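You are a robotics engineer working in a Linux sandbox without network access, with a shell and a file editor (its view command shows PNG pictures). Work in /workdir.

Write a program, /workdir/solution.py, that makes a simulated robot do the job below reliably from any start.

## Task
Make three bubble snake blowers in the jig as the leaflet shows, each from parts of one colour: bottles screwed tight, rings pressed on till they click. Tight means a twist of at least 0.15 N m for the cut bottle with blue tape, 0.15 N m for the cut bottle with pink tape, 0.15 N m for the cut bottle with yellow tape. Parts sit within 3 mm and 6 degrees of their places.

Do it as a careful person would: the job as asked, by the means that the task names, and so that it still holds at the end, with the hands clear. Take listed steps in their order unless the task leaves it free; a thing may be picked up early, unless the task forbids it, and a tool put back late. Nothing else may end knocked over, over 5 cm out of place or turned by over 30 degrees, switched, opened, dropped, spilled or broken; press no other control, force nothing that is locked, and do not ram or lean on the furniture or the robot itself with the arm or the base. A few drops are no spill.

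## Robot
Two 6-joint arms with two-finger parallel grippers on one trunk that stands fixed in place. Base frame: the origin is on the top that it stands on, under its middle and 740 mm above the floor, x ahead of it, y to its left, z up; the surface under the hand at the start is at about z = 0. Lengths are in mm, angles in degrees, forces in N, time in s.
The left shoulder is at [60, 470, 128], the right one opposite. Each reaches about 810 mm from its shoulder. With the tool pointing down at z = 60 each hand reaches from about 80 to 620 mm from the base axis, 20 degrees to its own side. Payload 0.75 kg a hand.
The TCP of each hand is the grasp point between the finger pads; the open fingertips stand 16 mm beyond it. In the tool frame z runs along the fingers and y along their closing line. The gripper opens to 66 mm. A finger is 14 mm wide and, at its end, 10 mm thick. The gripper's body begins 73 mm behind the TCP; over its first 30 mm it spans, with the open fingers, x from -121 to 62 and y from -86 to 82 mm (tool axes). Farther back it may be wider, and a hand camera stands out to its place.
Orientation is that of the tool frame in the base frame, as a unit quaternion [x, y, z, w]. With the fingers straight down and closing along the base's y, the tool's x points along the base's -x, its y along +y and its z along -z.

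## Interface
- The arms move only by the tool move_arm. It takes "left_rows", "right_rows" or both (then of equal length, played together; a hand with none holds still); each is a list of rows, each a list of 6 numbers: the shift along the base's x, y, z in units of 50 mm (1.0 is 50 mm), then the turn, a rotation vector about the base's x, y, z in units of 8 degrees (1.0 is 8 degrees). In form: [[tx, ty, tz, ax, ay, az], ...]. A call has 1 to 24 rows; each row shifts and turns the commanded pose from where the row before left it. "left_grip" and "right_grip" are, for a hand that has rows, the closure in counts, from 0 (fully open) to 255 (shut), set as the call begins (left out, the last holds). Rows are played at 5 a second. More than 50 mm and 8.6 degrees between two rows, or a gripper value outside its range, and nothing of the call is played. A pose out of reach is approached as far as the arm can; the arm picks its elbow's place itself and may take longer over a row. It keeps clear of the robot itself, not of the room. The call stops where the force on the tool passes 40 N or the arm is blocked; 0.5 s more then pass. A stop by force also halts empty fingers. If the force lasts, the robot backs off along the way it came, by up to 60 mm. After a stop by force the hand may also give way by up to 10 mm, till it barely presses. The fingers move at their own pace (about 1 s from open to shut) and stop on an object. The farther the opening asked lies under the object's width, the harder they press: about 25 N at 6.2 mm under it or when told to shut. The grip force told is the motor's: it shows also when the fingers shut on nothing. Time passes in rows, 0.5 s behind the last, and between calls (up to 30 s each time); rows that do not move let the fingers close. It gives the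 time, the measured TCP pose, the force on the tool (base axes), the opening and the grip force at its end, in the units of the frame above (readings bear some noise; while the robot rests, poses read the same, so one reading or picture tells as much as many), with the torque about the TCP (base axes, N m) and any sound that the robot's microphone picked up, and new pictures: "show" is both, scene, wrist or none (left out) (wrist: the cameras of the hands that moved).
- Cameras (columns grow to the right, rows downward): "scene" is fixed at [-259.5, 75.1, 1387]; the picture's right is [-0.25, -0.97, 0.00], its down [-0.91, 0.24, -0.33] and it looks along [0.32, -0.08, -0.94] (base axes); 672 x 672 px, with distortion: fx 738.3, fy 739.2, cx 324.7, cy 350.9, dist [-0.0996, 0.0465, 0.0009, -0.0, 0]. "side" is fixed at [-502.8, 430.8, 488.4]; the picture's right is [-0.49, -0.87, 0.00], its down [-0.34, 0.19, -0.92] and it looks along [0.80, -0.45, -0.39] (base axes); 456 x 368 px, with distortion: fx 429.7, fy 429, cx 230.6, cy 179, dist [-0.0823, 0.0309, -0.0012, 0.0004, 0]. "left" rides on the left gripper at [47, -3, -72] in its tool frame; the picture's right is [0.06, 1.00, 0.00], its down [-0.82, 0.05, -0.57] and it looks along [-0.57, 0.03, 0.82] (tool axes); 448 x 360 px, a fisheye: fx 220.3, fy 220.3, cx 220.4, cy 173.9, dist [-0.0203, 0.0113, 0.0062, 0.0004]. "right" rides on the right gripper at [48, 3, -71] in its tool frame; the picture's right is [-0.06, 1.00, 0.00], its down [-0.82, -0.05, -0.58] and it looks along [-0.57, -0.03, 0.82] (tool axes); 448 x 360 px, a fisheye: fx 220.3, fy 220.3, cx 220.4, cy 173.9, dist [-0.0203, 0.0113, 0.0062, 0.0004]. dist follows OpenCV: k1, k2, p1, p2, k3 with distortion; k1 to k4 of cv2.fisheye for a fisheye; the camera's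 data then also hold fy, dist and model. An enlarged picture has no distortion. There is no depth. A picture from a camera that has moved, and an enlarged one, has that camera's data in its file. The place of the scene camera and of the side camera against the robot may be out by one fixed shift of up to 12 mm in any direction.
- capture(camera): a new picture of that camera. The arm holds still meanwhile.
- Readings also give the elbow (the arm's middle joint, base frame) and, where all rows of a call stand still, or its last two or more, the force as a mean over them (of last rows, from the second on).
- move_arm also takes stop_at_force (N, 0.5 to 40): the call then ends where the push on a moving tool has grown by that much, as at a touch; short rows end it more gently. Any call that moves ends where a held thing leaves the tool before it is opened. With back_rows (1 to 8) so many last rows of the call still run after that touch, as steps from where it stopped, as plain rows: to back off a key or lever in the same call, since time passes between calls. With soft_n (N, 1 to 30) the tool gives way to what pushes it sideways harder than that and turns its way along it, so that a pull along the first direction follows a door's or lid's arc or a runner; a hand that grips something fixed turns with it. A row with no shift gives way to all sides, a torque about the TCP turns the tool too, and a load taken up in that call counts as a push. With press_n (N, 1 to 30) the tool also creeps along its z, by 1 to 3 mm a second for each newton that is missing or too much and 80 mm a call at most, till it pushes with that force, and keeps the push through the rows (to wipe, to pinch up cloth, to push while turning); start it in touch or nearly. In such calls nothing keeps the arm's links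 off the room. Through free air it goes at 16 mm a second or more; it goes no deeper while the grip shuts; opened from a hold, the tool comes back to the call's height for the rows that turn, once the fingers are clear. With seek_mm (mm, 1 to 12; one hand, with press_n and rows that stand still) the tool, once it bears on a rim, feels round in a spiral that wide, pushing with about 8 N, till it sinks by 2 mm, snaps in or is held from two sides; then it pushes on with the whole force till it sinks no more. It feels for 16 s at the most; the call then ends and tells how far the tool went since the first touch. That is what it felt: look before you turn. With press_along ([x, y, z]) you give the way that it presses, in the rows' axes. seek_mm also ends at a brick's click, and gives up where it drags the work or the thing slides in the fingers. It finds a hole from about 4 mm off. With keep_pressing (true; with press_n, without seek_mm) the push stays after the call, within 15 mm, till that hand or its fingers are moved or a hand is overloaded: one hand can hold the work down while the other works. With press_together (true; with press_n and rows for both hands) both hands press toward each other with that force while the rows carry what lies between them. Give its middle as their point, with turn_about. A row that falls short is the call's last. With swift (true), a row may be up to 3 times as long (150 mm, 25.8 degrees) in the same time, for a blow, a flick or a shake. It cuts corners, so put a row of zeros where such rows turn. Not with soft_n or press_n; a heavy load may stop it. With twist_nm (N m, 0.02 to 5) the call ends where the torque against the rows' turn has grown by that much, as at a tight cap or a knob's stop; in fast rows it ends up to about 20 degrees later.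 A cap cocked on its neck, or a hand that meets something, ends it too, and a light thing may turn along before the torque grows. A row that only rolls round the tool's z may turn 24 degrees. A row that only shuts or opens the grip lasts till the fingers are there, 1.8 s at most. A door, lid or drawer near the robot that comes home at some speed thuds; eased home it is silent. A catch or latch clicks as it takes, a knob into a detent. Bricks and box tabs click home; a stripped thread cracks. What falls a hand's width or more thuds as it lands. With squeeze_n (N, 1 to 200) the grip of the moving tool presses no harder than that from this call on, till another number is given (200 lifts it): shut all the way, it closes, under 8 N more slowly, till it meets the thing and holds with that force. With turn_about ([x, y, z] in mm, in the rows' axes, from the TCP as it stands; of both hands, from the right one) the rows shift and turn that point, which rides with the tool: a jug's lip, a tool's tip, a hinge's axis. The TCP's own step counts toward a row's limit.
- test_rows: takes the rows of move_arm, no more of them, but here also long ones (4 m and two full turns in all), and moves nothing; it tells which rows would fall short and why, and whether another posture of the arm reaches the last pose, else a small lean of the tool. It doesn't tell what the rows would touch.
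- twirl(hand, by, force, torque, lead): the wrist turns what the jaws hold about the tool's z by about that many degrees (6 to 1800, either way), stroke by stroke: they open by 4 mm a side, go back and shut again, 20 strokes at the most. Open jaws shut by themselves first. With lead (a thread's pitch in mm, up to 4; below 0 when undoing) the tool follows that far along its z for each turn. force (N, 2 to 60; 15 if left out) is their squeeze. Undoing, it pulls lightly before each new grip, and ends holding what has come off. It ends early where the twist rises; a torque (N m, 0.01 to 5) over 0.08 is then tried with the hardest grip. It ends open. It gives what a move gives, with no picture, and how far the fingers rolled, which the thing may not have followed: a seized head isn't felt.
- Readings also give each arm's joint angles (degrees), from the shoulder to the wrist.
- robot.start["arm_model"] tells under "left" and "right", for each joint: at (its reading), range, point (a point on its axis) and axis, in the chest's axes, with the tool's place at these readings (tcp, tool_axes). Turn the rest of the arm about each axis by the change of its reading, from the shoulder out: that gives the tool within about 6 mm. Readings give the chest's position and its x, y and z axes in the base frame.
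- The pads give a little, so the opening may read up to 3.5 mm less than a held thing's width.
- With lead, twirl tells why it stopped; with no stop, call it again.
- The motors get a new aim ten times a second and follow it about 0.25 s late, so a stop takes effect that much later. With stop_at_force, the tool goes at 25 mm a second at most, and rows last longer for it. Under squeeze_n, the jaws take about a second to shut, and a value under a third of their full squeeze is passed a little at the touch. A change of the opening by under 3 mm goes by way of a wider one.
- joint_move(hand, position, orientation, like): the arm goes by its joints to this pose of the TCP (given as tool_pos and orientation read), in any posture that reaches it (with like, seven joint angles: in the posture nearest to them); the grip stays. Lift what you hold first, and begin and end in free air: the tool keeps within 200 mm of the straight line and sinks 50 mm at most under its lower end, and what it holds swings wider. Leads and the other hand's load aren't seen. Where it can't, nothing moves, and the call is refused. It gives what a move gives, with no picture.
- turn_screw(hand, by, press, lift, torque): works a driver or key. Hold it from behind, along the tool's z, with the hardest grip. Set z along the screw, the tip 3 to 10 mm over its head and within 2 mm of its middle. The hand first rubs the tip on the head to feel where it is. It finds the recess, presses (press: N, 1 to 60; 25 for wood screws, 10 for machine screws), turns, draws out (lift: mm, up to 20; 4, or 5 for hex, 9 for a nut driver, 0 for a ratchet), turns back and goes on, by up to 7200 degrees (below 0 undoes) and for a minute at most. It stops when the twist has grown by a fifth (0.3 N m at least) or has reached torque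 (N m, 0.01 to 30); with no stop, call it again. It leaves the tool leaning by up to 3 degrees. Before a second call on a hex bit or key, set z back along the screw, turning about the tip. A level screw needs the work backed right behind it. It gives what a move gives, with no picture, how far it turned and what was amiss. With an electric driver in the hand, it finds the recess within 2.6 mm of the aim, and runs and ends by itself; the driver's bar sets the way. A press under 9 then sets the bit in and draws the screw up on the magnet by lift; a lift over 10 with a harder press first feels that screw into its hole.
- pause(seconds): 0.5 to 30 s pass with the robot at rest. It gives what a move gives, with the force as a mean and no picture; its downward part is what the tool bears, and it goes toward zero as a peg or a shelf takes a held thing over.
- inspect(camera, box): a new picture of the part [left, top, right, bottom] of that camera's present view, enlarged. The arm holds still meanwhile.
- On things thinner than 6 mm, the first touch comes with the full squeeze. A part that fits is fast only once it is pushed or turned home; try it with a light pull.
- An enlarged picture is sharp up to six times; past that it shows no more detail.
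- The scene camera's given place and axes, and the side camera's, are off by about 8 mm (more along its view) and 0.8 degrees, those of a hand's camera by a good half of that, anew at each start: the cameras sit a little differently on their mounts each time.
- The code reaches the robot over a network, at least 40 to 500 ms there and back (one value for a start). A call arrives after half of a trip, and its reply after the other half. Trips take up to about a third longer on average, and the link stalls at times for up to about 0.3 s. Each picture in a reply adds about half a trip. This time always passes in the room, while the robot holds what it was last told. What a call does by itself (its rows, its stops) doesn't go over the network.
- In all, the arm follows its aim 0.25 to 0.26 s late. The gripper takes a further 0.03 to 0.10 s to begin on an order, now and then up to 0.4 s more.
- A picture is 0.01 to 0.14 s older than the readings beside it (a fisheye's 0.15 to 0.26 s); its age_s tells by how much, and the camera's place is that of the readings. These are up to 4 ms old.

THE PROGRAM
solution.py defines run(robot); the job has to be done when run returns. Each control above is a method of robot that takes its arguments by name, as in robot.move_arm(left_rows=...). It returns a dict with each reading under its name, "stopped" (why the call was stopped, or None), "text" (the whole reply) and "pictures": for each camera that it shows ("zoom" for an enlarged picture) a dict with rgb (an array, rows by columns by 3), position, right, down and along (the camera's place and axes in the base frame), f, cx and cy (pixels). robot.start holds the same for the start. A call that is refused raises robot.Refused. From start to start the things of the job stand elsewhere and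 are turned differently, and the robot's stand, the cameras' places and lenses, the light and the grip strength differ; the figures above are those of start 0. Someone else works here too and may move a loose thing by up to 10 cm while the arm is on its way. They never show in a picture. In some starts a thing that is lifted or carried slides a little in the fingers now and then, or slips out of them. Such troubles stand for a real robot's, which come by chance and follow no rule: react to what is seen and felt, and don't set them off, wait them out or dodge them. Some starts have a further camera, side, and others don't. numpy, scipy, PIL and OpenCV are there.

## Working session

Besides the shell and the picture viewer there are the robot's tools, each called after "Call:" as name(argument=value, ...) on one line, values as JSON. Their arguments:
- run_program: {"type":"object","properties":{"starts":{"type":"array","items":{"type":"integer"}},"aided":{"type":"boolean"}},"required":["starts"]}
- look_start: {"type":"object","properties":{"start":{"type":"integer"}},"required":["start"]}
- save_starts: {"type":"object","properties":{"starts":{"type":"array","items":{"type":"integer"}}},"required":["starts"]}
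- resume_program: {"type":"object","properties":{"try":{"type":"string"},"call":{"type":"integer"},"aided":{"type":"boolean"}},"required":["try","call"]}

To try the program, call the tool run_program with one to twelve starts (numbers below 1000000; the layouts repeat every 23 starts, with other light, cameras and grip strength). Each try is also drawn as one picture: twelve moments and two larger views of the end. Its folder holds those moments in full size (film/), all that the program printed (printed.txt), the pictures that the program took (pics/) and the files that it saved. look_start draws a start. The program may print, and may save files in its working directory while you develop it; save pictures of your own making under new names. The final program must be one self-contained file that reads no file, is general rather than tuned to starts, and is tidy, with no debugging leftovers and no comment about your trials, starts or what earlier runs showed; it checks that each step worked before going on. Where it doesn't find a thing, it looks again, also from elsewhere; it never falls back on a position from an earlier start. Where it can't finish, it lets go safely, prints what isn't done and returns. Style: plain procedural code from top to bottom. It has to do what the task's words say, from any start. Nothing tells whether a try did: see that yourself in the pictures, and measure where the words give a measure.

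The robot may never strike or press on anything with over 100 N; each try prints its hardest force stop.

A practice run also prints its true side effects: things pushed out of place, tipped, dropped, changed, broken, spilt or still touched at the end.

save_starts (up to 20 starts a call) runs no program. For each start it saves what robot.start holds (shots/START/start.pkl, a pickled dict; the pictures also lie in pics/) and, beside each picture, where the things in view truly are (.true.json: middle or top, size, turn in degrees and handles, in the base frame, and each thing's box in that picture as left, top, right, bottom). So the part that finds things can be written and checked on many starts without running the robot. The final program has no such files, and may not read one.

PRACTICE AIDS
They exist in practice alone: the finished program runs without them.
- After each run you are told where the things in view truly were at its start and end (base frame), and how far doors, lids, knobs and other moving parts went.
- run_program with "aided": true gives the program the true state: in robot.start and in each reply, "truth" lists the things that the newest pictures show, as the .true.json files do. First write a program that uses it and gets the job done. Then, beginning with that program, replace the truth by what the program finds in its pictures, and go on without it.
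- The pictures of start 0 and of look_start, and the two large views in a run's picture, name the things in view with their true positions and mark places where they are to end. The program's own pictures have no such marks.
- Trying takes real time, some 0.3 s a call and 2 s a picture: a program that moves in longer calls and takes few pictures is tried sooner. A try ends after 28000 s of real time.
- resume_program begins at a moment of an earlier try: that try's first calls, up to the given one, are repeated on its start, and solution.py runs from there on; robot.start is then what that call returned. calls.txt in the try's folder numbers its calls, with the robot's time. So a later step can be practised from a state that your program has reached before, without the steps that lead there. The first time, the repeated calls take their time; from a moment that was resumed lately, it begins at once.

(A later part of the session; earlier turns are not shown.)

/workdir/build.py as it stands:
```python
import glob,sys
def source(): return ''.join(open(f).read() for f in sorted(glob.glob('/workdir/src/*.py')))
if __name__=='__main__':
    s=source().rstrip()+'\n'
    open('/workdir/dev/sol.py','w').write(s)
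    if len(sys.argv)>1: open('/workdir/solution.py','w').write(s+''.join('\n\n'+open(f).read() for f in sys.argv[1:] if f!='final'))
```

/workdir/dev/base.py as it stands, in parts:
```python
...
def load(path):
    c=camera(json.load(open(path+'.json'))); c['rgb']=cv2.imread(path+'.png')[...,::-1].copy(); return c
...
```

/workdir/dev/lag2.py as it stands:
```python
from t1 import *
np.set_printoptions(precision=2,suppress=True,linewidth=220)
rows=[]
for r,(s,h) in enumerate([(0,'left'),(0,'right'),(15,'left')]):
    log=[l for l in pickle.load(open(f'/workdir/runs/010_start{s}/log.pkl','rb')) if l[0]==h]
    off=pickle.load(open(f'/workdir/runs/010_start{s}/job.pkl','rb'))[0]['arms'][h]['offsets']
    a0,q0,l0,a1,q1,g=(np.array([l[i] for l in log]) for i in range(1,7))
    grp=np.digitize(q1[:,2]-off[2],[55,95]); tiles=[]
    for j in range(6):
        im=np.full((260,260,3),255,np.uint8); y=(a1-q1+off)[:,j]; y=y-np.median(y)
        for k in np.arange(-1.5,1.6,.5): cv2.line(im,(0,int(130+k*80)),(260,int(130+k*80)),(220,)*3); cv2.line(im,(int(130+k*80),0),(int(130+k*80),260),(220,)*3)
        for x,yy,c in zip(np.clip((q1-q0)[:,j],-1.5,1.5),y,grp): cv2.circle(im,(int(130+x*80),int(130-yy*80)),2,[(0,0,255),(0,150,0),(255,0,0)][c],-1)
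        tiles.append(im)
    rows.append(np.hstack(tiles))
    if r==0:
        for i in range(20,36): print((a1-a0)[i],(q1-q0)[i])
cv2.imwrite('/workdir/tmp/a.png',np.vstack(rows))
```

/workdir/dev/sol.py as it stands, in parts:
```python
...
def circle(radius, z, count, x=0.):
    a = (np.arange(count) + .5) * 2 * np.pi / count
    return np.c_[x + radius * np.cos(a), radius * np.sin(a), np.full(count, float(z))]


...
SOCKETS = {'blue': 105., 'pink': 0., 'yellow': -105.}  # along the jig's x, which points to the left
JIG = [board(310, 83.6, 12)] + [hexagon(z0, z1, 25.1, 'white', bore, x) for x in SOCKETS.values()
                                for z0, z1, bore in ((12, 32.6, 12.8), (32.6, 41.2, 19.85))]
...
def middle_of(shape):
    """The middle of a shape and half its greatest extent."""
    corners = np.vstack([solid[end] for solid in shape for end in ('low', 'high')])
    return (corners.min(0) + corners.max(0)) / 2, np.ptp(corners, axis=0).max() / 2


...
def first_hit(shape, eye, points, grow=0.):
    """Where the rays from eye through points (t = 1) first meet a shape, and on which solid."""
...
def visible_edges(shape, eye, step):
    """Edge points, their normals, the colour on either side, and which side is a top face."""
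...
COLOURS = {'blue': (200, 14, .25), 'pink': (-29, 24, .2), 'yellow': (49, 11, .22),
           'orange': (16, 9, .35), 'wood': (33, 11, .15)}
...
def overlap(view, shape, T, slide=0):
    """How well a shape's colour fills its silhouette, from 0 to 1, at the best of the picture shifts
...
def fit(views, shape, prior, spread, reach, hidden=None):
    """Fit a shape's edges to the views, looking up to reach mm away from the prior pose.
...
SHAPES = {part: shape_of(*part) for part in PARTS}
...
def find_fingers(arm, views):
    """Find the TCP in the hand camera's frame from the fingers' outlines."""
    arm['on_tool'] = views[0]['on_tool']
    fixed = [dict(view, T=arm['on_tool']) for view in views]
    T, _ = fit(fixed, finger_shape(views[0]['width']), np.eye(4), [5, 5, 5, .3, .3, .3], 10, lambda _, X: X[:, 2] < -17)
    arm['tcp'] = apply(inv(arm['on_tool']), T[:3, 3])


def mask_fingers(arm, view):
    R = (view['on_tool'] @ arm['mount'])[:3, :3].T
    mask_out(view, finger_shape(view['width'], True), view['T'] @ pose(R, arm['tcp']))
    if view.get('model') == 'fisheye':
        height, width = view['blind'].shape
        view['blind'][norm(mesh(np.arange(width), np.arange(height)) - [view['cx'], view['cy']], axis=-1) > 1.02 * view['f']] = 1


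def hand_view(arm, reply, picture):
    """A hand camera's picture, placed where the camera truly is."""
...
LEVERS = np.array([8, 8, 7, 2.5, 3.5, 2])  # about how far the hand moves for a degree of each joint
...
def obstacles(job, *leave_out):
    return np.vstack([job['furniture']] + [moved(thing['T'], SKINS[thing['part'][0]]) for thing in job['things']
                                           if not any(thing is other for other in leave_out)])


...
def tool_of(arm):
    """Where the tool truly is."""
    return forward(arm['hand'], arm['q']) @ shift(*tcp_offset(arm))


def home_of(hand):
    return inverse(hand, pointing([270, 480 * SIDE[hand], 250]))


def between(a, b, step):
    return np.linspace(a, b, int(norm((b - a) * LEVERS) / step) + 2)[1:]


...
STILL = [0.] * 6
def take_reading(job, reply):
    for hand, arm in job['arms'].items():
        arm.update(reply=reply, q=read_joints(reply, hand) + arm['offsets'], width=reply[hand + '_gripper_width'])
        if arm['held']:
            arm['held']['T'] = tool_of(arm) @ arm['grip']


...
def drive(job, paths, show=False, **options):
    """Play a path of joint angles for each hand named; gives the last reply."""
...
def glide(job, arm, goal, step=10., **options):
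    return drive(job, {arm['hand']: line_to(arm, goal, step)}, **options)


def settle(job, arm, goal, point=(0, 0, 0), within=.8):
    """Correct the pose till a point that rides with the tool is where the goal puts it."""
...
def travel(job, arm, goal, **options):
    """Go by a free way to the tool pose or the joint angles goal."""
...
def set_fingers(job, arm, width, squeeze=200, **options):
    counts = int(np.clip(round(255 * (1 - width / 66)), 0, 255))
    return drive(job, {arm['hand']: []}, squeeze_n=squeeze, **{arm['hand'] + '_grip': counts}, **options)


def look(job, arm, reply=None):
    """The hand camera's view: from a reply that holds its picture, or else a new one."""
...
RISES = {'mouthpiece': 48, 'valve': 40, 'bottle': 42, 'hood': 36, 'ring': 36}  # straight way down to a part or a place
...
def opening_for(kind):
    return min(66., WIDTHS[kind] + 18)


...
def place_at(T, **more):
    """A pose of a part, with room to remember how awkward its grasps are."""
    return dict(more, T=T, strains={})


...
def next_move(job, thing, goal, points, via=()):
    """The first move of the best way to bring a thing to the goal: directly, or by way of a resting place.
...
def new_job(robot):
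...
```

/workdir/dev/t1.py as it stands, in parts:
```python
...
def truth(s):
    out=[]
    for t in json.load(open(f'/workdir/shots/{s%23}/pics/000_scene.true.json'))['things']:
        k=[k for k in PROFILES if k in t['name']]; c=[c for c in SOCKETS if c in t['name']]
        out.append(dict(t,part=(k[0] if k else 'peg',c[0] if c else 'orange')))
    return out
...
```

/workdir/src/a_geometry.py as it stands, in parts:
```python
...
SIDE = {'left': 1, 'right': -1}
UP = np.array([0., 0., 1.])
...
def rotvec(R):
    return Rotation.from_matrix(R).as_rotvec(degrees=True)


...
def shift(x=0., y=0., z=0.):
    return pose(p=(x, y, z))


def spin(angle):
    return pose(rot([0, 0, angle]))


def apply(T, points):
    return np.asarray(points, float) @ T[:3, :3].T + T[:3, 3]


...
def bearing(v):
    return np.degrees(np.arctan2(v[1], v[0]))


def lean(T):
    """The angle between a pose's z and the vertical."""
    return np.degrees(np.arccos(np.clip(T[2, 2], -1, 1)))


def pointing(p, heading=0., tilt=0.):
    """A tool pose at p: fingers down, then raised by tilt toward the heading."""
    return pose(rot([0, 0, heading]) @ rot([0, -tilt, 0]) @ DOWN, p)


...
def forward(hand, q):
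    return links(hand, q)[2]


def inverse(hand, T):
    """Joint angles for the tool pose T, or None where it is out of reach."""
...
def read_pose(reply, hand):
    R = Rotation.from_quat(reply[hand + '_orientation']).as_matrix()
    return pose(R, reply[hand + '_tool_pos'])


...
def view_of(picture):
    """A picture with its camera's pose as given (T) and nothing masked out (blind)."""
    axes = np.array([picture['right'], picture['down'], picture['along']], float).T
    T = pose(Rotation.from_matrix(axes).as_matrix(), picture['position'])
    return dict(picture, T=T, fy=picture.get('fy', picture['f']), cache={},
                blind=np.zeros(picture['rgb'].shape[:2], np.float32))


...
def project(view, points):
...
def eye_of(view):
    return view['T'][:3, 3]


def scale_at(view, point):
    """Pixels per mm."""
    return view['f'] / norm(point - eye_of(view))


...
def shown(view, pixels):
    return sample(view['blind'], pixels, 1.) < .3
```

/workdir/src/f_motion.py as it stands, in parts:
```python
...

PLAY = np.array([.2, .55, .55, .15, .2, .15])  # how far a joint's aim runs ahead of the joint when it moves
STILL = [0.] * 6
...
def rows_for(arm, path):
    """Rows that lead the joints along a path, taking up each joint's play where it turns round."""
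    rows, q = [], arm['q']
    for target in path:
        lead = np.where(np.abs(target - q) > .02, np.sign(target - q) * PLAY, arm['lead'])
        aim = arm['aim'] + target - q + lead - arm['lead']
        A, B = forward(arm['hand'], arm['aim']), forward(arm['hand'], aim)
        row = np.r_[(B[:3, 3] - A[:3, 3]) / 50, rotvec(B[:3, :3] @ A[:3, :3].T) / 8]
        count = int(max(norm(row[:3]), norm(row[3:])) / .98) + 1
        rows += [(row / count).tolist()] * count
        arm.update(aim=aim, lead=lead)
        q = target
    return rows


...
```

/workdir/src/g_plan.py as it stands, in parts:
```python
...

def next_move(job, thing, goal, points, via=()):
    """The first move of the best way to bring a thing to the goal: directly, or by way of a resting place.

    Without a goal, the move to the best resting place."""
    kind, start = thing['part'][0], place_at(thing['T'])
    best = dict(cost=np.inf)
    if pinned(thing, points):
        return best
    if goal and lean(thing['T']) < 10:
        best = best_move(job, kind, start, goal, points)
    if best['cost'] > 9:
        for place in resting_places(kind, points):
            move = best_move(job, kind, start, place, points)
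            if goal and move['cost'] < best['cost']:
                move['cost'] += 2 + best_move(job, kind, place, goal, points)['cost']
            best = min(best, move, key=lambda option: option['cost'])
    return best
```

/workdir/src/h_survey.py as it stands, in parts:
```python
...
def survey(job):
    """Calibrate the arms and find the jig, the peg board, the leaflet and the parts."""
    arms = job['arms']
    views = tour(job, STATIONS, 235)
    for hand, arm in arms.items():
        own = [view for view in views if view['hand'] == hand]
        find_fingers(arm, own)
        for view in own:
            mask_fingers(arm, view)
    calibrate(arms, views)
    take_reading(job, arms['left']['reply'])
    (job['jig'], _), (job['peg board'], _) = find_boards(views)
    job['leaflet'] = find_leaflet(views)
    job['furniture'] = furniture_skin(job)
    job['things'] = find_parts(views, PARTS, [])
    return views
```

View /workdir/start0/pics/000_scene.png

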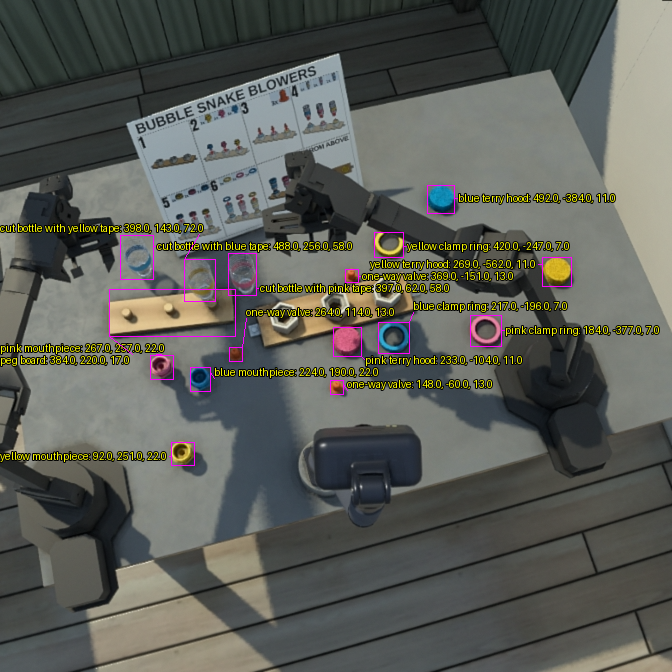

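```bash
cd /workdir/dev && export OMP_NUM_THREADS=1 && python3 lag2.py; sed -n 1,12p ../runs/010_start0/calls.txt; grep -c . ../runs/010_start0/calls.txt; head -c 1500 ../runs/010_start0/printed.txt
```

```text
[-0.09 -0.69  1.1   0.12 -0.58 -0.19] [-0.18 -1.13  1.07  0.15 -0.82 -0.14]
[ 0.4   1.1  -1.1  -0.3   0.4  -0.04] [ 0.04 -0.01  0.03  0.01 -0.19 -0.1 ]
[ 0.05 -1.73  6.47 -0.04 -4.64  0.3 ] [ 0.07 -1.41  6.65  0.05 -4.82  0.1 ]
[-0.4   1.1  -1.27 -0.1   0.59 -0.3 ] [ 0.08 -0.11 -0.86 -0.29  0.46  0.04]
[-0.1   0.89 -0.41  0.3   0.12 -0.08] [-0.22  1.1  -0.98  0.1   0.7  -0.32]
[ 0.4  -1.1   1.1   0.09 -0.58  0.3 ] [ 0.04  0.12  0.45  0.15 -0.39  0.17]
[-0.51 -0.02 -1.51 -0.3   0.44 -0.43] [-0.1   0.03 -0.97 -0.04  0.37 -0.11]
[-0.01 -0.05  1.1  -0.02 -0.4  -0.02] [-0.07 -0.08  0.97 -0.18 -0.74  0.02]
[ 0.4   1.1  -1.1   0.3   0.41 -0.04] [ 0.07 -0.06 -0.1   0.09  0.09 -0.28]
[-0.02  0.09 -0.3   0.06  0.32  0.3 ] [ 0.07  0.05 -0.35 -0.    0.3   0.07]
[ 0.02  0.59 -0.95  0.07  0.41  0.27] [-0.02  0.42 -1.4   0.26  0.76  0.01]
[ 0.11  0.17  1.1  -0.3  -0.4   0.26] [ 0.14  0.42  0.08 -0.21 -0.02  0.73]
[-0.4  -1.1   0.42  0.01 -0.32 -0.47] [-0.1   0.03  0.38 -0.01 -0.26 -0.21]
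[-0.01 -0.28  0.04  0.02 -0.07 -0.26] [-0.01 -0.13  0.21  0.01 -0.24 -0.37]
[ 0.44 -0.53  0.48  0.    0.31  0.34] [ 0.18 -0.7   0.77  0.07  0.02  0.19]
[-0.4   1.1  -1.1  -0.07  0.07 -0.3 ] [-0.09 -0.   -0.05 -0.07 -0.03 -0.25]
1 4.7 s move_arm
2 9.0 s move_arm
3 13.4 s move_arm
4 16.5 s move_arm
5 20.9 s move_arm
6 26.4 s move_arm
7 29.8 s move_arm
8 34.2 s move_arm
9 39.7 s move_arm
10 72.2 s move_arm
11 73.0 s move_arm
12 73.8 s move_arm
113
survey 87.87861609458923 15
left [300, 300, 200] [0, 0, 0] [ 1.5 -0.3  0.1] [-0.2  0.   0.7]
left [300, 300, 200] [0, 0, -20] [-1.1 -0.2  0.3] [-0.6 -0.1 -1.1] [ 0.3 -0.4  1. ] [ 0.7 -0.2  1.4]
left [300, 300, 200] [2, 0, 0] [-0.1 -0.5 -0.5] [0.1 0.9 1.6] [-0.3  0.2  1.3] [-0.2  0.3 -1.4]
left [300, 300, 200] [0, -2, 0] [-0.2 -0.2 -1. ] [ 0.6 -0.6  0.4] [ 0.5 -0.6  0.6] [ 0.2 -0.3  0.9]
left [300, 300, 200] [-1, 1, 1] [-1.4  0.8 -0.2] [-0.5 -0.7 -1.1] [-0.7  0.1  1. ] [-0.8  1.4 -0.6]
left [310, 20, 200] [0, 0, 0] [ -0.1  -1.3 -12.1] [-0.  -0.7 -2.5] [0.3 0.8 2.2] [0.2 0.1 2.1]
left [310, 20, 200] [0, 0, -20] [-1.6  1.8  0.4] [-1.   1.3  5.8] [1.1 0.9 1.1] [ 0.4  0.3 -2.3]
left [310, 20, 200] [2, 0, 0] [ 0.  -0.5  2.5] [ 1.   0.3 -1.8] [ 0.1 -0.1 -0.7] [-0.5 -0.4  0.7]
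left [310, 20, 200] [0, -2, 0] [-0.3 -0.2  4.2] [-0.7 -0.7 -0. ] [ 0.1 -0.1 -2.3] [ 0.2 -0.2 -2.2]
left [310, 20, 200] [-1, 1, 1] [-1.9  0.4 -0.9] [-0.8  0.7 -0.6] [ 0.3 -0.7  5.6] [ 0.9 -1.7  2.2]
left [200, 200, 190] [0, 0, 0] [-1.6  0.9  3.3] [-0.7 -0.7 -0.4] [ 0.5 -0.3 -0.9] [ 0.3  0.1 -0.7]
left [200, 200, 190] [0, 0, -20] [0.1 0.4 0.2]
left [200, 200, 190] [2, 0, 0] [ 1.2  0.5 -1.2] [ 0.3 -0.5  0. ]
left [200, 200, 190] [0, -2, 0] [-0.8 -1.1  0.2] [-0.5 -1.9 -0.1] [ 0.3  1.  -1.2] [-0.8 -0.3 -0.2]
left [200, 200, 190] [-1, 1, 1] [ 0.2 -1.2  0.7] [-0.2  0.6  0.5] [0.5 0.1 0.3]
right [300, 300, 200] [0, 0, 0] [ 0.5  0.9 -1.3] [-0.5  0.3  0. ]
right [300, 300, 200] [0, 0, -20] [-0.3 -0.8 -0.1] [-0.2  0.6 -0.
```

```bash
cd /workdir/dev && export OMP_NUM_THREADS=1 && cat > /tmp/q.py <<'E'
import sys; sys.path.insert(0,'/workdir/dev')
from t1 import *
np.set_printoptions(precision=2,suppress=True,linewidth=220)
for s in (1,7):
  log=pickle.load(open(f'/workdir/runs/009_start{s}/log.pkl','rb'))
  for h in SIDE:
    for r in log:
        q=np.delete(r[h+'_joint angles'],2); T=read_pose(r,h); F=forward(h,q)
        v=view_of(r['pictures'][h])
        C=inv(F)@v['T']; C2=inv(T)@v['T']
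        if r is log[0]: C0=C.copy()
        print(inverse(h,T)-q, T[:3,3]-F[:3,3], rotvec(T[:3,:3]@F[:3,:3].T),'|',C[:3,3],rotvec(C[:3,:3]@C0[:3,:3].T),'|',C2[:3,3],rotvec(C2[:3,:3]@C0[:3,:3].T))
    break
print({k:v for k,v in r.items() if k not in('pictures','text')}); print({k:v for k,v in r['pictures']['left'].items() if k!='rgb'})
E
python3 /tmp/q.py
```

```text
[ 0.05  0.   -0.1  -0.09  0.08 -0.  ] [-0.19 -0.03  0.47] [ 0.04 -0.08 -0.03] | [ 47.09  -2.41 -72.28] [0. 0. 0.] | [ 46.8   -2.36 -71.87] [ 0.04  0.08 -0.03]
[ 0.04 -0.1   0.11 -0.01 -0.08  0.11] [-0.27 -0.15 -0.14] [-0.01 -0.07  0.07] | [ 47.21  -2.85 -71.92] [-0.    0.03  0.01] | [ 46.8   -2.81 -72.06] [-0.03  0.09  0.08]
[ 0.02 -0.07  0.   -0.04  0.11  0.01] [-0.42  0.26  0.33] [ 0.06  0.02 -0.01] | [ 47.66  -2.57 -71.95] [-0.04  0.11  0.03] | [ 47.27  -2.7  -71.56] [0.01 0.08 0.02]
[ 0.06 -0.05  0.04 -0.01  0.05  0.15] [-0.51  0.12  0.03] [0.03 0.04 0.08] | [ 47.97  -2.93 -71.9 ] [0.   0.07 0.01] | [ 47.7   -2.46 -71.79] [-0.01  0.03  0.09]
[-0.08 -0.07  0.07  0.14  0.03  0.01] [-0.27  0.37  0.03] [-0.04  0.13  0.09] | [ 48.    -3.15 -71.72] [ 0.08  0.07 -0.04] | [ 47.72  -2.74 -71.79] [-0.    0.19  0.05]
[-0.06 -0.15  0.07  0.06 -0.02 -0.05] [-0.39  0.26  0.43] [-0.09 -0.07  0.02] | [ 47.65  -3.37 -72.51] [-0.02  0.15  0.03] | [ 48.03  -2.86 -72.07] [0.09 0.1  0.04]
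[ 0.04 -0.03  0.04 -0.06 -0.    0.1 ] [-0.2   0.01 -0.11] [0.05 0.02 0.06] | [ 47.56  -2.38 -72.08] [ 0.01  0.08 -0.02] | [ 47.39  -2.27 -72.17] [0.06 0.06 0.04]
[-0.01 -0.1   0.03 -0.03 -0.05 -0.02] [0.05 0.22 0.57] [-0.08 -0.1   0.  ] | [ 48.12  -2.94 -72.36] [0. 0. 0.] | [ 48.04  -3.26 -71.86] [-0.08  0.1   0.  ]
[-0.03 -0.12  0.08 -0.08 -0.02  0.03] [-0.41  0.38  0.12] [ 0.07 -0.06  0.06] | [ 47.87  -2.67 -72.15] [-0.09  0.06  0.02] | [ 47.58  -3.09 -72.07] [-0.04  0.15  0.07]
[ 0.05 -0.12  0.07 -0.05 -0.04  0.24] [-0.33  0.05  0.35] [-0.03 -0.1   0.18] | [ 47.95  -2.68 -72.15] [ 0.06  0.04 -0.08] | [ 47.52  -2.52 -71.86] [0.06 0.15 0.1 ]
[ 0.07 -0.1   0.01 -0.05  0.01  0.15] [-0.38  0.02  0.5 ] [-0.04 -0.06  0.07] | [ 47.72  -3.3  -72.29] [ 0.05 -0.02  0.02] | [ 47.56  -2.85 -71.83] [0.1  0.04 0.08]
[ 0.09 -0.11  0.1  -0.02  0.01  0.03] [-0.65  0.31  0.08] [ 0.01 -0.02 -0.06] | [ 47.01  -3.56 -72.06] [ 0.12 -0.1   0.09] | [ 47.15  -2.89 -71.99] [ 0.13 -0.12  0.03]
[ 0.05 -0.12  0.03  0.01  0.04  0.13] [-0.51 -0.12  0.48] [-0.02 -0.04  0.08] | [ 46.6   -2.79 -72.55] [-0.04 -0.04  0.01] | [ 47.19  -2.66 -72.06] [-0.   -0.07  0.09]
[ 0.11 -0.08  0.11  0.    0.02  0.15] [-0.5  -0.52 -0.28] [-0.01  0.05  0.04] | [ 48.42  -3.27 -71.72] [-0.01  0.16  0.05] | [ 47.98  -2.74 -71.97] [-0.02  0.11  0.08]
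{'stopped': None, 't': 26.2, 'left_tool_pos': [269.0, 500.6, 218.7], 'left_orientation': [0.004, 1.0, -0.008, 0.0], 'left_contact_force': [5.2, 0.5, 3.4], 'left_mean force': [5.0, 0.57, 3.55], 'left_ft_torque': [-0.01, 0.21, -0.01], 'left_gripper_width': 65.8, 'left_grip_force': 0.0, 'left_joint angles': [-9.3, -28.0, 0.0, 118.4, 0.9, 89.7, -9.8], 'left_elbow': [-25.8, 454.5, 422.0], 'right_tool_pos': [271.4, -500.2, 220.3], 'right_orientation': [-0.002, 1.0, 0.008, -0.001], 'right_contact_force': [5.5, 0.3, 1.2], 'right_mean force': [4.82, -0.54, 1.73], 'right_ft_torque': [-0.04, -0.22, 0.03], 'right_gripper_width': 66.1, 'right_grip_force': 0.0, 'right_joint angles': [-9.0, -27.5, 0.0, 117.8, 0.9, 89.9, -9.2], 'right_elbow': [-23.9, -458.5, 421.9], "left joints allow a turn about the tool's z of": [160.0, -180.0], "right joints allow a turn about the tool's z of": [180.0, -160.0], 'chest position': [0.0, 0.2, 128.1], 'chest axes': [[1.0, 0.0, 0.0], [0.0, 1.0, 0.0], [0.0, 0.0, 1.0]], 'q0': {'left': array([  19.03,   -9.93,  103.54,   -0.  ,   86.4 , -145.97]), 'right': array([  19.03,   -9.93,  103.54,   -0.  ,   86.4 , -145.97])}, 'q1': {'left': array([ -8.13, -27.99, 119.15,  -0.  ,  88.84,  -8.13]), 'right': array([ -8.13, -27.99, 119.15,   0.  ,  88.84,  -8.13])}}
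{'position': array([221. , 499.4, 290.7]), 'right': array([-0.05,  1.  , -0.02]), 'down': array([0.82, 0.05, 0.57]), 'along': array([ 0.57,  0.02, -0.82]), 'f': 220.3, 'cx': 220.4, 'cy': 173.9, 'fy': 220.3, 'dist': array([-0.02,  0.01,  0.01,  0.  ]), 'model': 'fisheye', 'age_s': 0.229}
```

```bash
cd /workdir && cat > dev/x2.py <<'E'
import pickle
def run(robot):
    job=new_job(robot); log=[]
    def step(d,still=0):
        rows={}
        for h,arm in job['arms'].items():
            aim=arm['aim']+d; A,B=forward(h,arm['aim']),forward(h,aim); arm['aim']=aim
            rows[h+'_rows']=[np.r_[(B[:3, 3] - A[:3, 3]) / 50, rotvec(B[:3, :3] @ A[:3, :3].T) / 8].tolist()]+[STILL]*still
        r=robot.move_arm(**rows); take_reading(job,r)
        log.append([np.r_[a['aim'],a['q'],np.delete(r[h+'_joint angles'],2),r[h+'_contact_force']] for h,a in job['arms'].items()])
    goals={'left':inverse('left',pointing([300,50,170],-40)),'right':inverse('right',pointing([330,-330,200],40))}
    drive(job,{h:list(between(a['q'],goals[h],40)) for h,a in job['arms'].items()})
    for sg in (1,-1,1):
        for k in range(3): step(np.zeros(6))
        for k in range(14): step(sg*np.array([.08,.15,-.15,.1,.1,.1]))
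    for sg in (-1,1,-1,1):
        step(sg*np.array([.8,1.5,-1.5,1,1,1])); step(np.zeros(6)); step(np.zeros(6),10)
    pickle.dump(np.array(log),open('log.pkl','wb'))
E
python3 build.py dev/x2.py
```

```text
(no output)
```

Call:
run_program(starts=[0,8])

```text
start 0: the program ran to its end; ended at 65 s after 64 calls; force stops 0; side effects: none; picture: runs/011_start0/film.png
truly, at the start (base frame, mm): blue mouthpiece middle [224.0, 190.0, 22.0], turned -105.0 degrees; one-way valve middle [369.0, -151.0, 13.0], turned 167.0 degrees; blue terry hood middle [492.0, -384.0, 11.0], turned -91.0 degrees; pink mouthpiece middle [267.0, 257.0, 22.0], turned -156.0 degrees; one-way valve middle [148.0, -60.0, 13.0], turned 31.0 degrees; pink terry hood middle [233.0, -104.0, 11.0], turned -154.0 degrees; yellow mouthpiece middle [92.0, 251.0, 22.0], turned -29.0 degrees; one-way valve middle [264.0, 114.0, 13.0], turned -115.0 degrees; yellow terry hood middle [269.0, -562.0, 11.0], turned 32.0 degrees; cut bottle with blue tape middle [488.0, 256.0, 58.0], turned 62.0 degrees; blue clamp ring middle [217.0, -196.0, 7.0], turned -90.0 degrees; cut bottle with pink tape middle [397.0, 62.0, 58.0], turned 50.0 degrees; pink clamp ring middle [184.0, -377.0, 7.0], turned 130.0 degrees; cut bottle with yellow tape middle [398.0, 143.0, 72.0], turned -126.0 degrees; yellow clamp ring middle [420.0, -247.0, 7.0], turned 65.0 degrees; peg board middle [384.0, 220.0, 17.0], turned -98.0 degrees
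truly, at the end (base frame, mm): blue mouthpiece middle [224.0, 190.0, 22.0], turned -105.0 degrees; one-way valve middle [369.0, -151.0, 13.0], turned 167.0 degrees; blue terry hood middle [492.0, -384.0, 11.0], turned -91.0 degrees; pink mouthpiece middle [267.0, 257.0, 22.0], turned -156.0 degrees; one-way valve middle [148.0, -60.0, 13.0], turned 31.0 degrees; pink terry hood middle [233.0, -104.0, 11.0], turned -154.0 degrees; yellow mouthpiece middle [92.0, 251.0, 22.0], turned -29.0 degrees; one-way valve middle [264.0, 114.0, 13.0], turned -115.0 degrees; yellow terry hood middle [269.0, -562.0, 11.0], turned 32.0 degrees; cut bottle with blue tape middle [488.0, 256.0, 58.0], turned 62.0 degrees; blue clamp ring middle [217.0, -196.0, 7.0], turned -90.0 degrees; cut bottle with pink tape middle [397.0, 62.0, 58.0], turned 50.0 degrees; pink clamp ring middle [184.0, -377.0, 7.0], turned 130.0 degrees; cut bottle with yellow tape middle [398.0, 143.0, 72.0], turned -126.0 degrees; yellow clamp ring middle [420.0, -247.0, 7.0], turned 65.0 degrees; peg board middle [384.0, 220.0, 17.0], turned -98.0 degrees

start 8: the program ran to its end; ended at 64 s after 64 calls; force stops 0; side effects: none; picture: runs/011_start8/film.png
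truly, at the start (base frame, mm): blue mouthpiece middle [199.0, 318.0, 22.0], turned 74.0 degrees; one-way valve middle [528.0, 73.0, 13.0], turned -130.0 degrees; blue terry hood middle [95.0, -73.0, 11.0], turned 82.0 degrees; pink mouthpiece middle [332.0, 198.0, 22.0], turned 28.0 degrees; one-way valve middle [334.0, 318.0, 13.0], turned -3.0 degrees; pink terry hood middle [206.0, 34.0, 11.0], turned 161.0 degrees; yellow mouthpiece middle [343.0, 404.0, 22.0], turned -70.0 degrees; one-way valve middle [272.0, 117.0, 13.0], turned -138.0 degrees; yellow terry hood middle [188.0, -380.0, 11.0], turned 18.0 degrees; cut bottle with blue tape middle [134.0, 127.0, 58.0], turned -18.0 degrees; blue clamp ring middle [227.0, -199.0, 7.0], turned 69.0 degrees; cut bottle with pink tape middle [224.0, 233.0, 58.0], turned 34.0 degrees; pink clamp ring middle [360.0, -568.0, 7.0], turned -72.0 degrees; cut bottle with yellow tape middle [362.0, 103.0, 58.0], turned 30.0 degrees; yellow clamp ring middle [380.0, -154.0, 7.0], turned 3.0 degrees; peg board middle [414.0, 196.0, 17.0], turned -91.0 degrees
truly, at the end (base frame, mm): blue mouthpiece middle [199.0, 318.0, 22.0], turned 74.0 degrees; one-way valve middle [528.0, 73.0, 13.0], turned -130.0 degrees; blue terry hood middle [95.0, -73.0, 11.0], turned 82.0 degrees; pink mouthpiece middle [332.0, 198.0, 22.0], turned 28.0 degrees; one-way valve middle [334.0, 318.0, 13.0], turned -3.0 degrees; pink terry hood middle [206.0, 34.0, 11.0], turned 161.0 degrees; yellow mouthpiece middle [343.0, 404.0, 22.0], turned -70.0 degrees; one-way valve middle [272.0, 117.0, 13.0], turned -138.0 degrees; yellow terry hood middle [188.0, -380.0, 11.0], turned 18.0 degrees; cut bottle with blue tape middle [134.0, 127.0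, 58.0], turned -18.0 degrees; blue clamp ring middle [227.0, -199.0, 7.0], turned 69.0 degrees; cut bottle with pink tape middle [224.0, 233.0, 58.0], turned 34.0 degrees; pink clamp ring middle [360.0, -568.0, 7.0], turned -72.0 degrees; cut bottle with yellow tape middle [362.0, 103.0, 58.0], turned 30.0 degrees; yellow clamp ring middle [380.0, -154.0, 7.0], turned 3.0 degrees; peg board middle [414.0, 196.0, 17.0], turned -91.0 degrees
```

```bash
cd /workdir/dev && cat > plot.py <<'E'
import cv2,numpy as np
def panel(series,w=300,h=220,title='',step=None):
    im=np.full((h,w,3),255,np.uint8); lo=min(np.min(s) for s in series); hi=max(np.max(s) for s in series)+1e-6
    Y=lambda v:int(h-10-(v-lo)/(hi-lo)*(h-30))
    if step:
        for g in np.arange(np.ceil(lo/step)*step,hi,step): cv2.line(im,(0,Y(g)),(w,Y(g)),(225,)*3)
    for s,c in zip(series,[(0,0,220),(220,0,0),(0,150,0),(0,150,220),(150,0,150),(90,90,90)]):
        p=np.array([(int(5+i*(w-10)/max(1,len(s)-1)),Y(v)) for i,v in enumerate(s)],np.int32); cv2.polylines(im,[p],False,c,1,cv2.LINE_AA)
    cv2.putText(im,'%s %.1f..%.1f'%(title,lo,hi),(4,12),0,.4,(0,0,0)); cv2.rectangle(im,(0,0),(w-1,h-1),(0,0,0)); return im
E
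cat > /tmp/q.py <<'E'
import sys,pickle; sys.path.insert(0,'/workdir/dev')
from plot import *
rows=[]
for s,h in ((0,0),(0,1),(8,0)):
    L=pickle.load(open(f'/workdir/runs/011_start{s}/log.pkl','rb'))[:,h]
    rows.append(np.hstack([panel([L[:,j],L[:,6+j],L[:,12+j]],260,240,'j%d'%j,.5) for j in range(6)]))
cv2.imwrite('/workdir/tmp/a.png',np.vstack(rows))
E
python3 /tmp/q.py
```

```text
(no output)
```

View /workdir/tmp/a.png

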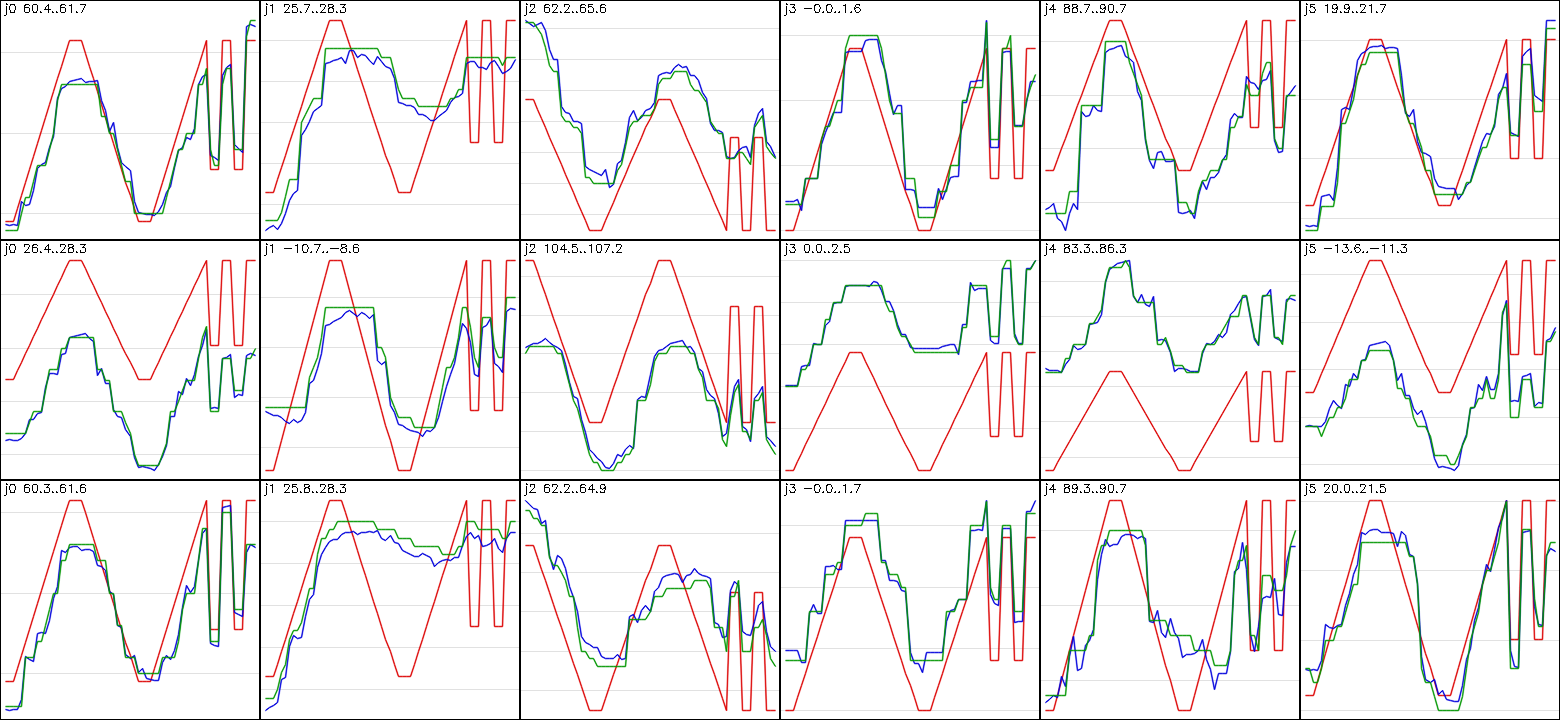

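```bash
cd /workdir
sed -i 's/^def next_move(job, thing, goal, points, via=()):/def next_move(job, thing, goal, points):/' src/g_plan.py
sed -i 's/^PLAY = np.array(\[.2, .55, .55, .15, .2, .15\])/PLAY = np.array([.12, .55, .45, .05, .08, .1])/; s/np.abs(target - q) > .02, np.sign/np.abs(target - q) > .08, np.sign/' src/f_motion.py
python3 build.py; ls tmp/*.pkl | head -50 | tr '\n' ' '; python3 - <<'E'
import json
t=json.load(open('/workdir/shots/3/pics/000_scene.true.json'))
print([k for k in t]); 
for x in t['things'][:3]+t['things'][9:11]: print(x)
E
python3 - <<'E'
import sys,pickle; sys.path.insert(0,'/workdir/dev')
from t1 import *
for s in (1,3,4,6,7,9,11,13,15,19,20,21):
    J,B,L=pickle.load(open(f'/workdir/tmp/furn{s}.pkl','rb'))
    f=lambda T:(np.round(T[:2,3]).tolist(),round(bearing(T[:2,0])))
    print(s,*[f(x[0] if isinstance(x,tuple) else x) for x in (J,B,L)])
E
```

```text
tmp/cal0.pkl tmp/cal12.pkl tmp/cal8.pkl tmp/found1.pkl tmp/found11.pkl tmp/found13.pkl tmp/found15.pkl tmp/found19.pkl tmp/found20.pkl tmp/found21.pkl tmp/found3.pkl tmp/found4.pkl tmp/found6.pkl tmp/found7.pkl tmp/found9.pkl tmp/furn1.pkl tmp/furn11.pkl tmp/furn13.pkl tmp/furn15.pkl tmp/furn19.pkl tmp/furn20.pkl tmp/furn21.pkl tmp/furn3.pkl tmp/furn4.pkl tmp/furn6.pkl tmp/furn7.pkl tmp/furn9.pkl tmp/prep1.pkl tmp/prep11.pkl tmp/prep13.pkl tmp/prep15.pkl tmp/prep19.pkl tmp/prep20.pkl tmp/prep21.pkl tmp/prep3.pkl tmp/prep4.pkl tmp/prep6.pkl tmp/prep7.pkl tmp/prep9.pkl ['time_s', 'things']
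{'name': 'blue mouthpiece', 'centre': [272.0, 294.0, 22.0], 'size': [38.0, 44.0, 44.0], 'yaw': -103.0, 'tilt': 0, 'foot_top_z': [0.0, 44.0], 'box': [179, 317, 198, 335]}
{'name': 'one-way valve', 'centre': [93.0, 315.0, 13.0], 'size': [26.0, 26.0, 26.0], 'yaw': 2.0, 'tilt': 0, 'foot_top_z': [0.0, 26.0], 'box': [167, 397, 178, 409]}
{'name': 'blue terry hood', 'centre': [281.0, -516.0, 11.0], 'size': [56.0, 56.0, 22.0], 'yaw': 43.0, 'tilt': 0, 'foot_top_z': [0.0, 23.0], 'box': [522, 341, 549, 365]}
{'name': 'cut bottle with blue tape', 'centre': [156.0, 160.0, 24.0], 'size': [48.0, 48.0, 116.0], 'yaw': -66.0, 'tilt': 90, 'foot_top_z': [-10.0, 58.0], 'box': [228, 356, 257, 407]}
{'name': 'blue clamp ring', 'centre': [426.0, -188.0, 7.0], 'size': [59.0, 59.0, 14.0], 'yaw': 141.0, 'tilt': 0, 'foot_top_z': [0.0, 14.0], 'box': [387, 268, 413, 294]}
1 ([312.0, -97.0], 91) ([421.0, 193.0], 90) ([537.0, -151.0], 8)
3 ([302.0, -53.0], 89) ([426.0, 236.0], 88) ([520.0, -87.0], 8)
4 ([300.0, 1.0], 90) ([409.0, 293.0], 90) ([529.0, 1.0], 0)
6 ([298.0, -49.0], 90) ([412.0, 234.0], 89) ([533.0, -49.0], 1)
7 ([302.0, 1.0], 90) ([410.0, 292.0], 90) ([549.0, -102.0], -1)
9 ([302.0, -100.0], 90) ([390.0, 184.0], 98) ([526.0, -108.0], 0)
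11 ([301.0, -2.0], 90) ([438.0, 315.0], 67) ([556.0, 59.0], 2)
13 ([305.0, -107.0], 89) ([422.0, 183.0], 89) ([517.0, -74.0], 4)
15 ([300.0, -1.0], 90) ([410.0, 290.0], 90) ([526.0, 104.0], 5)
19 ([301.0, 50.0], 90) ([416.0, 328.0], 86) ([510.0, 133.0], -1)
20 ([301.0, -2.0], 89) ([378.0, 291.0], 93) ([530.0, 46.0], -4)
21 ([306.0, -98.0], 90) ([347.0, 199.0], 108) ([554.0, -70.0], 0)
```

```bash
cd /workdir && python3 - <<'E'
import re
p='src/h_survey.py'; s=open(p).read()
s=s.replace("""        find_fingers(arm, own)
""","""        arm['lens'] = dict(own[0], cache={})
        find_fingers(arm, own)
""")
open(p,'w').write(s)
E
cat > src/i_skills.py <<'E'
# ---------------------------------------------------------------- looking closely

def camera_of(arm):
    return forward(arm['hand'], arm['q']) @ arm['on_tool'] @ arm['mount']


def zoom(job, arm, point, radius):
    """The hand camera's enlarged view of what lies within radius of a point."""
    lens = dict(arm['lens'], T=camera_of(arm))
    size = np.array(lens['blind'].shape[::-1])
    half = np.clip(radius * scale_at(lens, point), 35, size.min() / 2 - 1)
    centre = np.clip(project(lens, point), half, size - 1 - half)
    reply = job['robot'].inspect(camera=arm['hand'], box=[int(edge) for edge in np.r_[centre - half, centre + half]])
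    view = hand_view(arm, arm['reply'], reply['pictures']['zoom'])
    arm['on_tool'] = view['on_tool']
    mask_fingers(arm, view)
    return view


def behind(*solids):
    """A test for points that any of the (shape, pose) pairs hides."""
    def hidden(view, X):
        hits = [first_hit(shape, apply(inv(T), eye_of(view)), apply(inv(T), X), -.3)[0] for shape, T in solids]
        return np.min(hits, axis=0, initial=np.inf) < .99
    return hidden


def refit(job, arm, thing, spread, reach):
    """Measure a thing's pose again from close by; False if it isn't there."""
    kind, shape = thing['part'][0], SHAPES[thing['part']]
    middle, extent = middle_of(shape)
    view = zoom(job, arm, apply(thing['T'], middle), 1.1 * extent + reach + 4)
    T, support = fit([view], shape, thing['T'], spread, reach)
    match = overlap(view, shape, T)[0]
    if match + support < .9:
        return False
    thing['T'] = T
    return True


def measure_in_hand(job, arm):
    thing = arm['held']
    found = refit(job, arm, thing, [3, 3, 3, 3, 3, 4], 5)
    arm['grip'] = inv(tool_of(arm)) @ thing['T']
    return found


# ---------------------------------------------------------------- picking up

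SQUEEZES = {'mouthpiece': 20, 'valve': 12, 'bottle': 15, 'hood': 15, 'ring': 20}


def make_way(job, arm):
    """Send the other arm home."""
    other = next(other for other in job['arms'].values() if other is not arm)
    if norm((other['q'] - home_of(other['hand'])) * LEVERS) > 60:
        travel(job, other, home_of(other['hand']))


def pick(job, thing, move):
    arm, kind = move['arm'], thing['part'][0]
    make_way(job, arm)
    set_fingers(job, arm, opening_for(kind))
    travel(job, arm, shift(z=RISES[kind]) @ thing['T'] @ move['grasp'])
    if not refit(job, arm, thing, [5, 5, 2, 1, 1, 5], 7):
        return False
    tool = thing['T'] @ move['grasp']
    settle(job, arm, shift(z=RISES[kind] - 10) @ tool, within=2)
    glide(job, arm, shift(z=2) @ tool, 6)
    settle(job, arm, tool, within=1.5)
    set_fingers(job, arm, 0, SQUEEZES[kind])
    arm.update(held=thing, grip=inv(tool_of(arm)) @ thing['T'])
    glide(job, arm, shift(z=RISES[kind]) @ tool, 8)
    return measure_in_hand(job, arm)


E
cat > dev/harness.py <<'E'
import pickle, time, sys
np.set_printoptions(precision=1, suppress=True, linewidth=220)
LOG = None
def log(*a):
    global LOG
    LOG = LOG or open('log.txt', 'w')
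    print(*a, file=LOG, flush=True)
def show_T(T): return '%s lean %s yaw %.1f' % (T[:3, 3], np.degrees(T[:2, 2]), bearing(T[:2, 0]))
class Spy:
    def __init__(s, robot, n=0): s.r, s.n, s.start, s.Refused, s.truth, s.pics, s.t = robot, n, robot.start, robot.Refused, {}, 0, 0
    def __getattr__(s, name):
        f = getattr(s.r, name)
        def call(**kw):
            r = f(**kw); s.n += 1
            who = sys._getframe(1); chain = []
            while who and len(chain) < 4 and who.f_code.co_name != 'run':
                if who.f_code.co_name not in ('drive', 'wrapped'): chain.append(who.f_code.co_name)
                who = who.f_back
            hands = [h for h in SIDE if h + '_rows' in kw or kw.get('hand') == h]
            args = {k: (len(v) if k.endswith('_rows') and isinstance(v, list) else np.round(v, 2).tolist() if k == 'press_along' else v) for k, v in kw.items() if v != 'none' and k != 'hand'}
            out = ''.join(' | %s F%s Tq%s w%.1f g%.0f' % (np.array(r[h + '_tool_pos']), np.array(r[h + '_contact_force']), r[h + '_ft_torque'], r[h + '_gripper_width'], r[h + '_grip_force']) for h in hands)
            known = ('left', 'right', 'chest', 't:', 'pictures', 'truth', 'taken')
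            more = {k: v for k, v in r.items() if not k.startswith(('left', 'right', 'chest')) and k not in ('t', 'pictures', 'truth', 'text', 'taken', 'stopped')}
            s.t = r.get('t', s.t); s.pics += len(r.get('pictures') or ())
            log('#%d %.0fs' % (s.n, s.t), '<'.join(chain[:3]), name if name != 'move_arm' else '', ' '.join('%s=%s' % x for x in args.items()), out, 'STOP ' + r['stopped'] if r.get('stopped') else '', more or '')
            if name != 'move_arm' and name not in ('inspect', 'capture') or 'press_n' in kw: log('    TEXT', ' / '.join(l for l in r['text'].split('\n') if not l.startswith(known))[:600])
            for t in r.get('truth') or (): s.truth[t['name'], tuple(t['centre'][:2]) if 0 else 0] = t; s.last_truth = r['truth']
            return r
        return call
def checkpoint(job, name):
    robot = job['robot']; job['robot'] = None
    pickle.dump((job, robot.n), open('ck_%s.pkl' % name, 'wb')); job['robot'] = robot
    log('CHECKPOINT', name, 'call', robot.n)
def restore(robot, path):
    job, n = pickle.load(open(path, 'rb')); job['robot'] = Spy(robot, n)
    return job
def watch(name, describe):
    f = globals()[name]
    def wrapped(*a, **k):
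        r = f(*a, **k); text = describe(r, *a, **k)
        if text: log('   ', text)
        return r
    globals()[name] = wrapped
def d_fit(r, views, shape, prior, spread, reach, hidden=None):
    if len(views) == 1 and views[0].get('model') != 'fisheye':
        im = views[0]['rgb'][..., ::-1].copy(); T = r[0]
        P = apply(T, visible_edges(shape, apply(inv(T), eye_of(views[0])), 1.2)[0])
        if hidden: P = P[~hidden(views[0], P)]
        px = project(views[0], P)
        for p, ok in zip(px, shown(views[0], px)): cv2.circle(im, (int(p[0] * 16), int(p[1] * 16)), 10, (0, 255, 0) if ok else (0, 0, 255), -1, cv2.LINE_AA, 4)
        d_fit.n = getattr(d_fit, 'n', 0) + 1; cv2.imwrite('fit%03d.jpg' % d_fit.n, im)
        pickle.dump((dict(views[0], cache={}, blind=views[0]['blind'].astype(np.float16)), shape, prior, spread, reach, T), open('fit%03d.pkl' % d_fit.n, 'wb'))
        return 'fit%03d %s sup %.2f match %.2f moved %s %s -> %s' % (d_fit.n, shape[0]['colour'], r[1], overlap(views[0], shape, T)[0] if shape[0]['colour'].split()[-1] in COLOURS else 0, T[:3, 3] - prior[:3, 3], rotvec(T[:3, :3] @ prior[:3, :3].T), show_T(T))
watch('fit', d_fit)
watch('settle', lambda r, job, arm, goal, point=(0, 0, 0), within=0: 'settle %s miss %s %s' % (r, apply(tool_of(arm), point) - apply(goal, point), rotvec(tool_of(arm)[:3, :3] @ goal[:3, :3].T)))
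watch('next_move', lambda r, job, thing, *a: 'move %s at %s cost %.1f' % (thing['part'], show_T(thing['T']), r['cost']) + (' %s tilt %.0f socket %s -> %s' % (r['arm']['hand'], 180 - lean(thing['T'] @ r['grasp']), r['socket'], show_T(r['goal'])) if 'arm' in r else ''))
E
cat > dev/x3.py <<'E'
def run(robot):
    job=new_job(Spy(robot)); survey(job); checkpoint(job,'survey')
    for colour in SOCKETS:
        thing=next(t for t in job['things'] if t['part']==('mouthpiece',colour))
        move=next_move(job,thing,place_at(job['jig']@shift(SOCKETS[colour],0,12.6)@spin(0),socket=colour),obstacles(job,thing))
        if not move.get('socket'): continue
        arm=move['arm']
        log('pick',pick(job,thing,move),show_T(inv(move['grasp'])@inv(arm['grip'])))
        checkpoint(job,'held_'+colour)
        travel(job,arm,shift(z=48)@move['goal']@inv(arm['grip']))
        measure_in_hand(job,arm)
        look(job,arm)
        view=zoom(job,arm,move['goal'][:3,3]+UP*25,45)
        S=[s for s in JIG[1:] if abs(s['low'][:,0].mean()-SOCKETS[colour])<1]
        J,sup=fit([view],S,job['jig'],[3,3,2,.3,.3,.5],5,behind((SHAPES[thing['part']],thing['T'])))
        checkpoint(job,'over_'+colour)
        break
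E
python3 build.py dev/harness.py dev/x3.py && cd dev && python3 - <<'E'
from t1 import *
job,views=pickle.load(open('/workdir/runs/010_start0/job.pkl','rb'))
print(JIG[1]['low'][:,:2], job['jig'])
for thing in job['things']:
    kind,colour=thing['part']; colour='pink' if colour=='orange' else colour
    z={'mouthpiece':12.6,'valve':42,'bottle':42,'hood':138,'ring':147}[kind]
    t0=time.time(); m=next_move(job,thing,place_at(job['jig']@shift(SOCKETS[colour],0,z),socket=colour),obstacles(job,thing))
    print(thing['part'],thing['T'][:3,3],'%.1f'%m['cost'],*( (m['arm']['hand'],round(180-lean(thing['T']@m['grasp'])),m['socket'],m['goal'][:3,3]) if 'arm' in m else ()),'%.1fs'%(time.time()-t0))
E
```

```text
[[130.1  14.5]
 [105.   29. ]
 [ 79.9  14.5]
 [ 79.9 -14.5]
 [105.  -29. ]
 [130.1 -14.5]] [[ -0.   -1.    0.  307. ]
 [  1.   -0.   -0.  -97. ]
 [  0.    0.    1.   -0.3]
 [  0.    0.    0.    1. ]]
('hood', 'yellow') [ 273.3 -559.5   -0.4] 2.2 right 2 yellow [ 307.7 -202.2  137.5] 0.2s
('valve', 'orange') [ 370.9 -147.7    0.6] 2.1 right 1 pink [307.  -97.1  41.7] 0.3s
('hood', 'pink') [ 235.1 -101.3   -0.2] 2.2 right 0 pink [307.  -97.2 137.7] 0.3s
('mouthpiece', 'yellow') [ 90.9 251.5   0.5] 7.4 left 0 None [135.  45.   0.] 9.0s
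('valve', 'orange') [149.9 -58.5  -0.1] 2.0 right 2 pink [307.  -97.1  41.7] 0.3s
('hood', 'blue') [ 496.2 -380.    -0.1] 2.8 right 15 blue [306.3   7.8 137.8] 0.4s
('valve', 'orange') [264.2 115.7   0.4] 2.8 right 15 pink [307.  -97.1  41.7] 0.6s
('mouthpiece', 'pink') [267.1 259.3   0.5] 5.7 left 16 pink [307.  -97.   12.3] 0.9s
('mouthpiece', 'blue') [224.7 191.5   0.4] 3.7 left 1 blue [306.3   8.   12.4] 1.0s
('ring', 'blue') [ 219.6 -193.6   -0.7] 3.7 right 15 blue [306.3   7.7 146.8] 0.9s
('ring', 'pink') [ 187.7 -374.3   -0.6] 3.7 right 15 pink [307.  -97.3 146.7] 0.5s
('ring', 'yellow') [ 422.8 -242.8    0.2] 2.5 right 0 yellow [ 307.7 -202.3  146.5] 0.6s
('bottle', 'pink') [398.2  64.9   1.4] 6.0 left 0 None [135.  45.   0.] 10.8s
('bottle', 'blue') [486.9 260.    1.6] 2.1 left 1 blue [306.3   7.9  41.8] 0.3s
('bottle', 'yellow') [398.9 145.6  14.5] 6.0 left 1 None [135.  45.   0.] 10.1s
```

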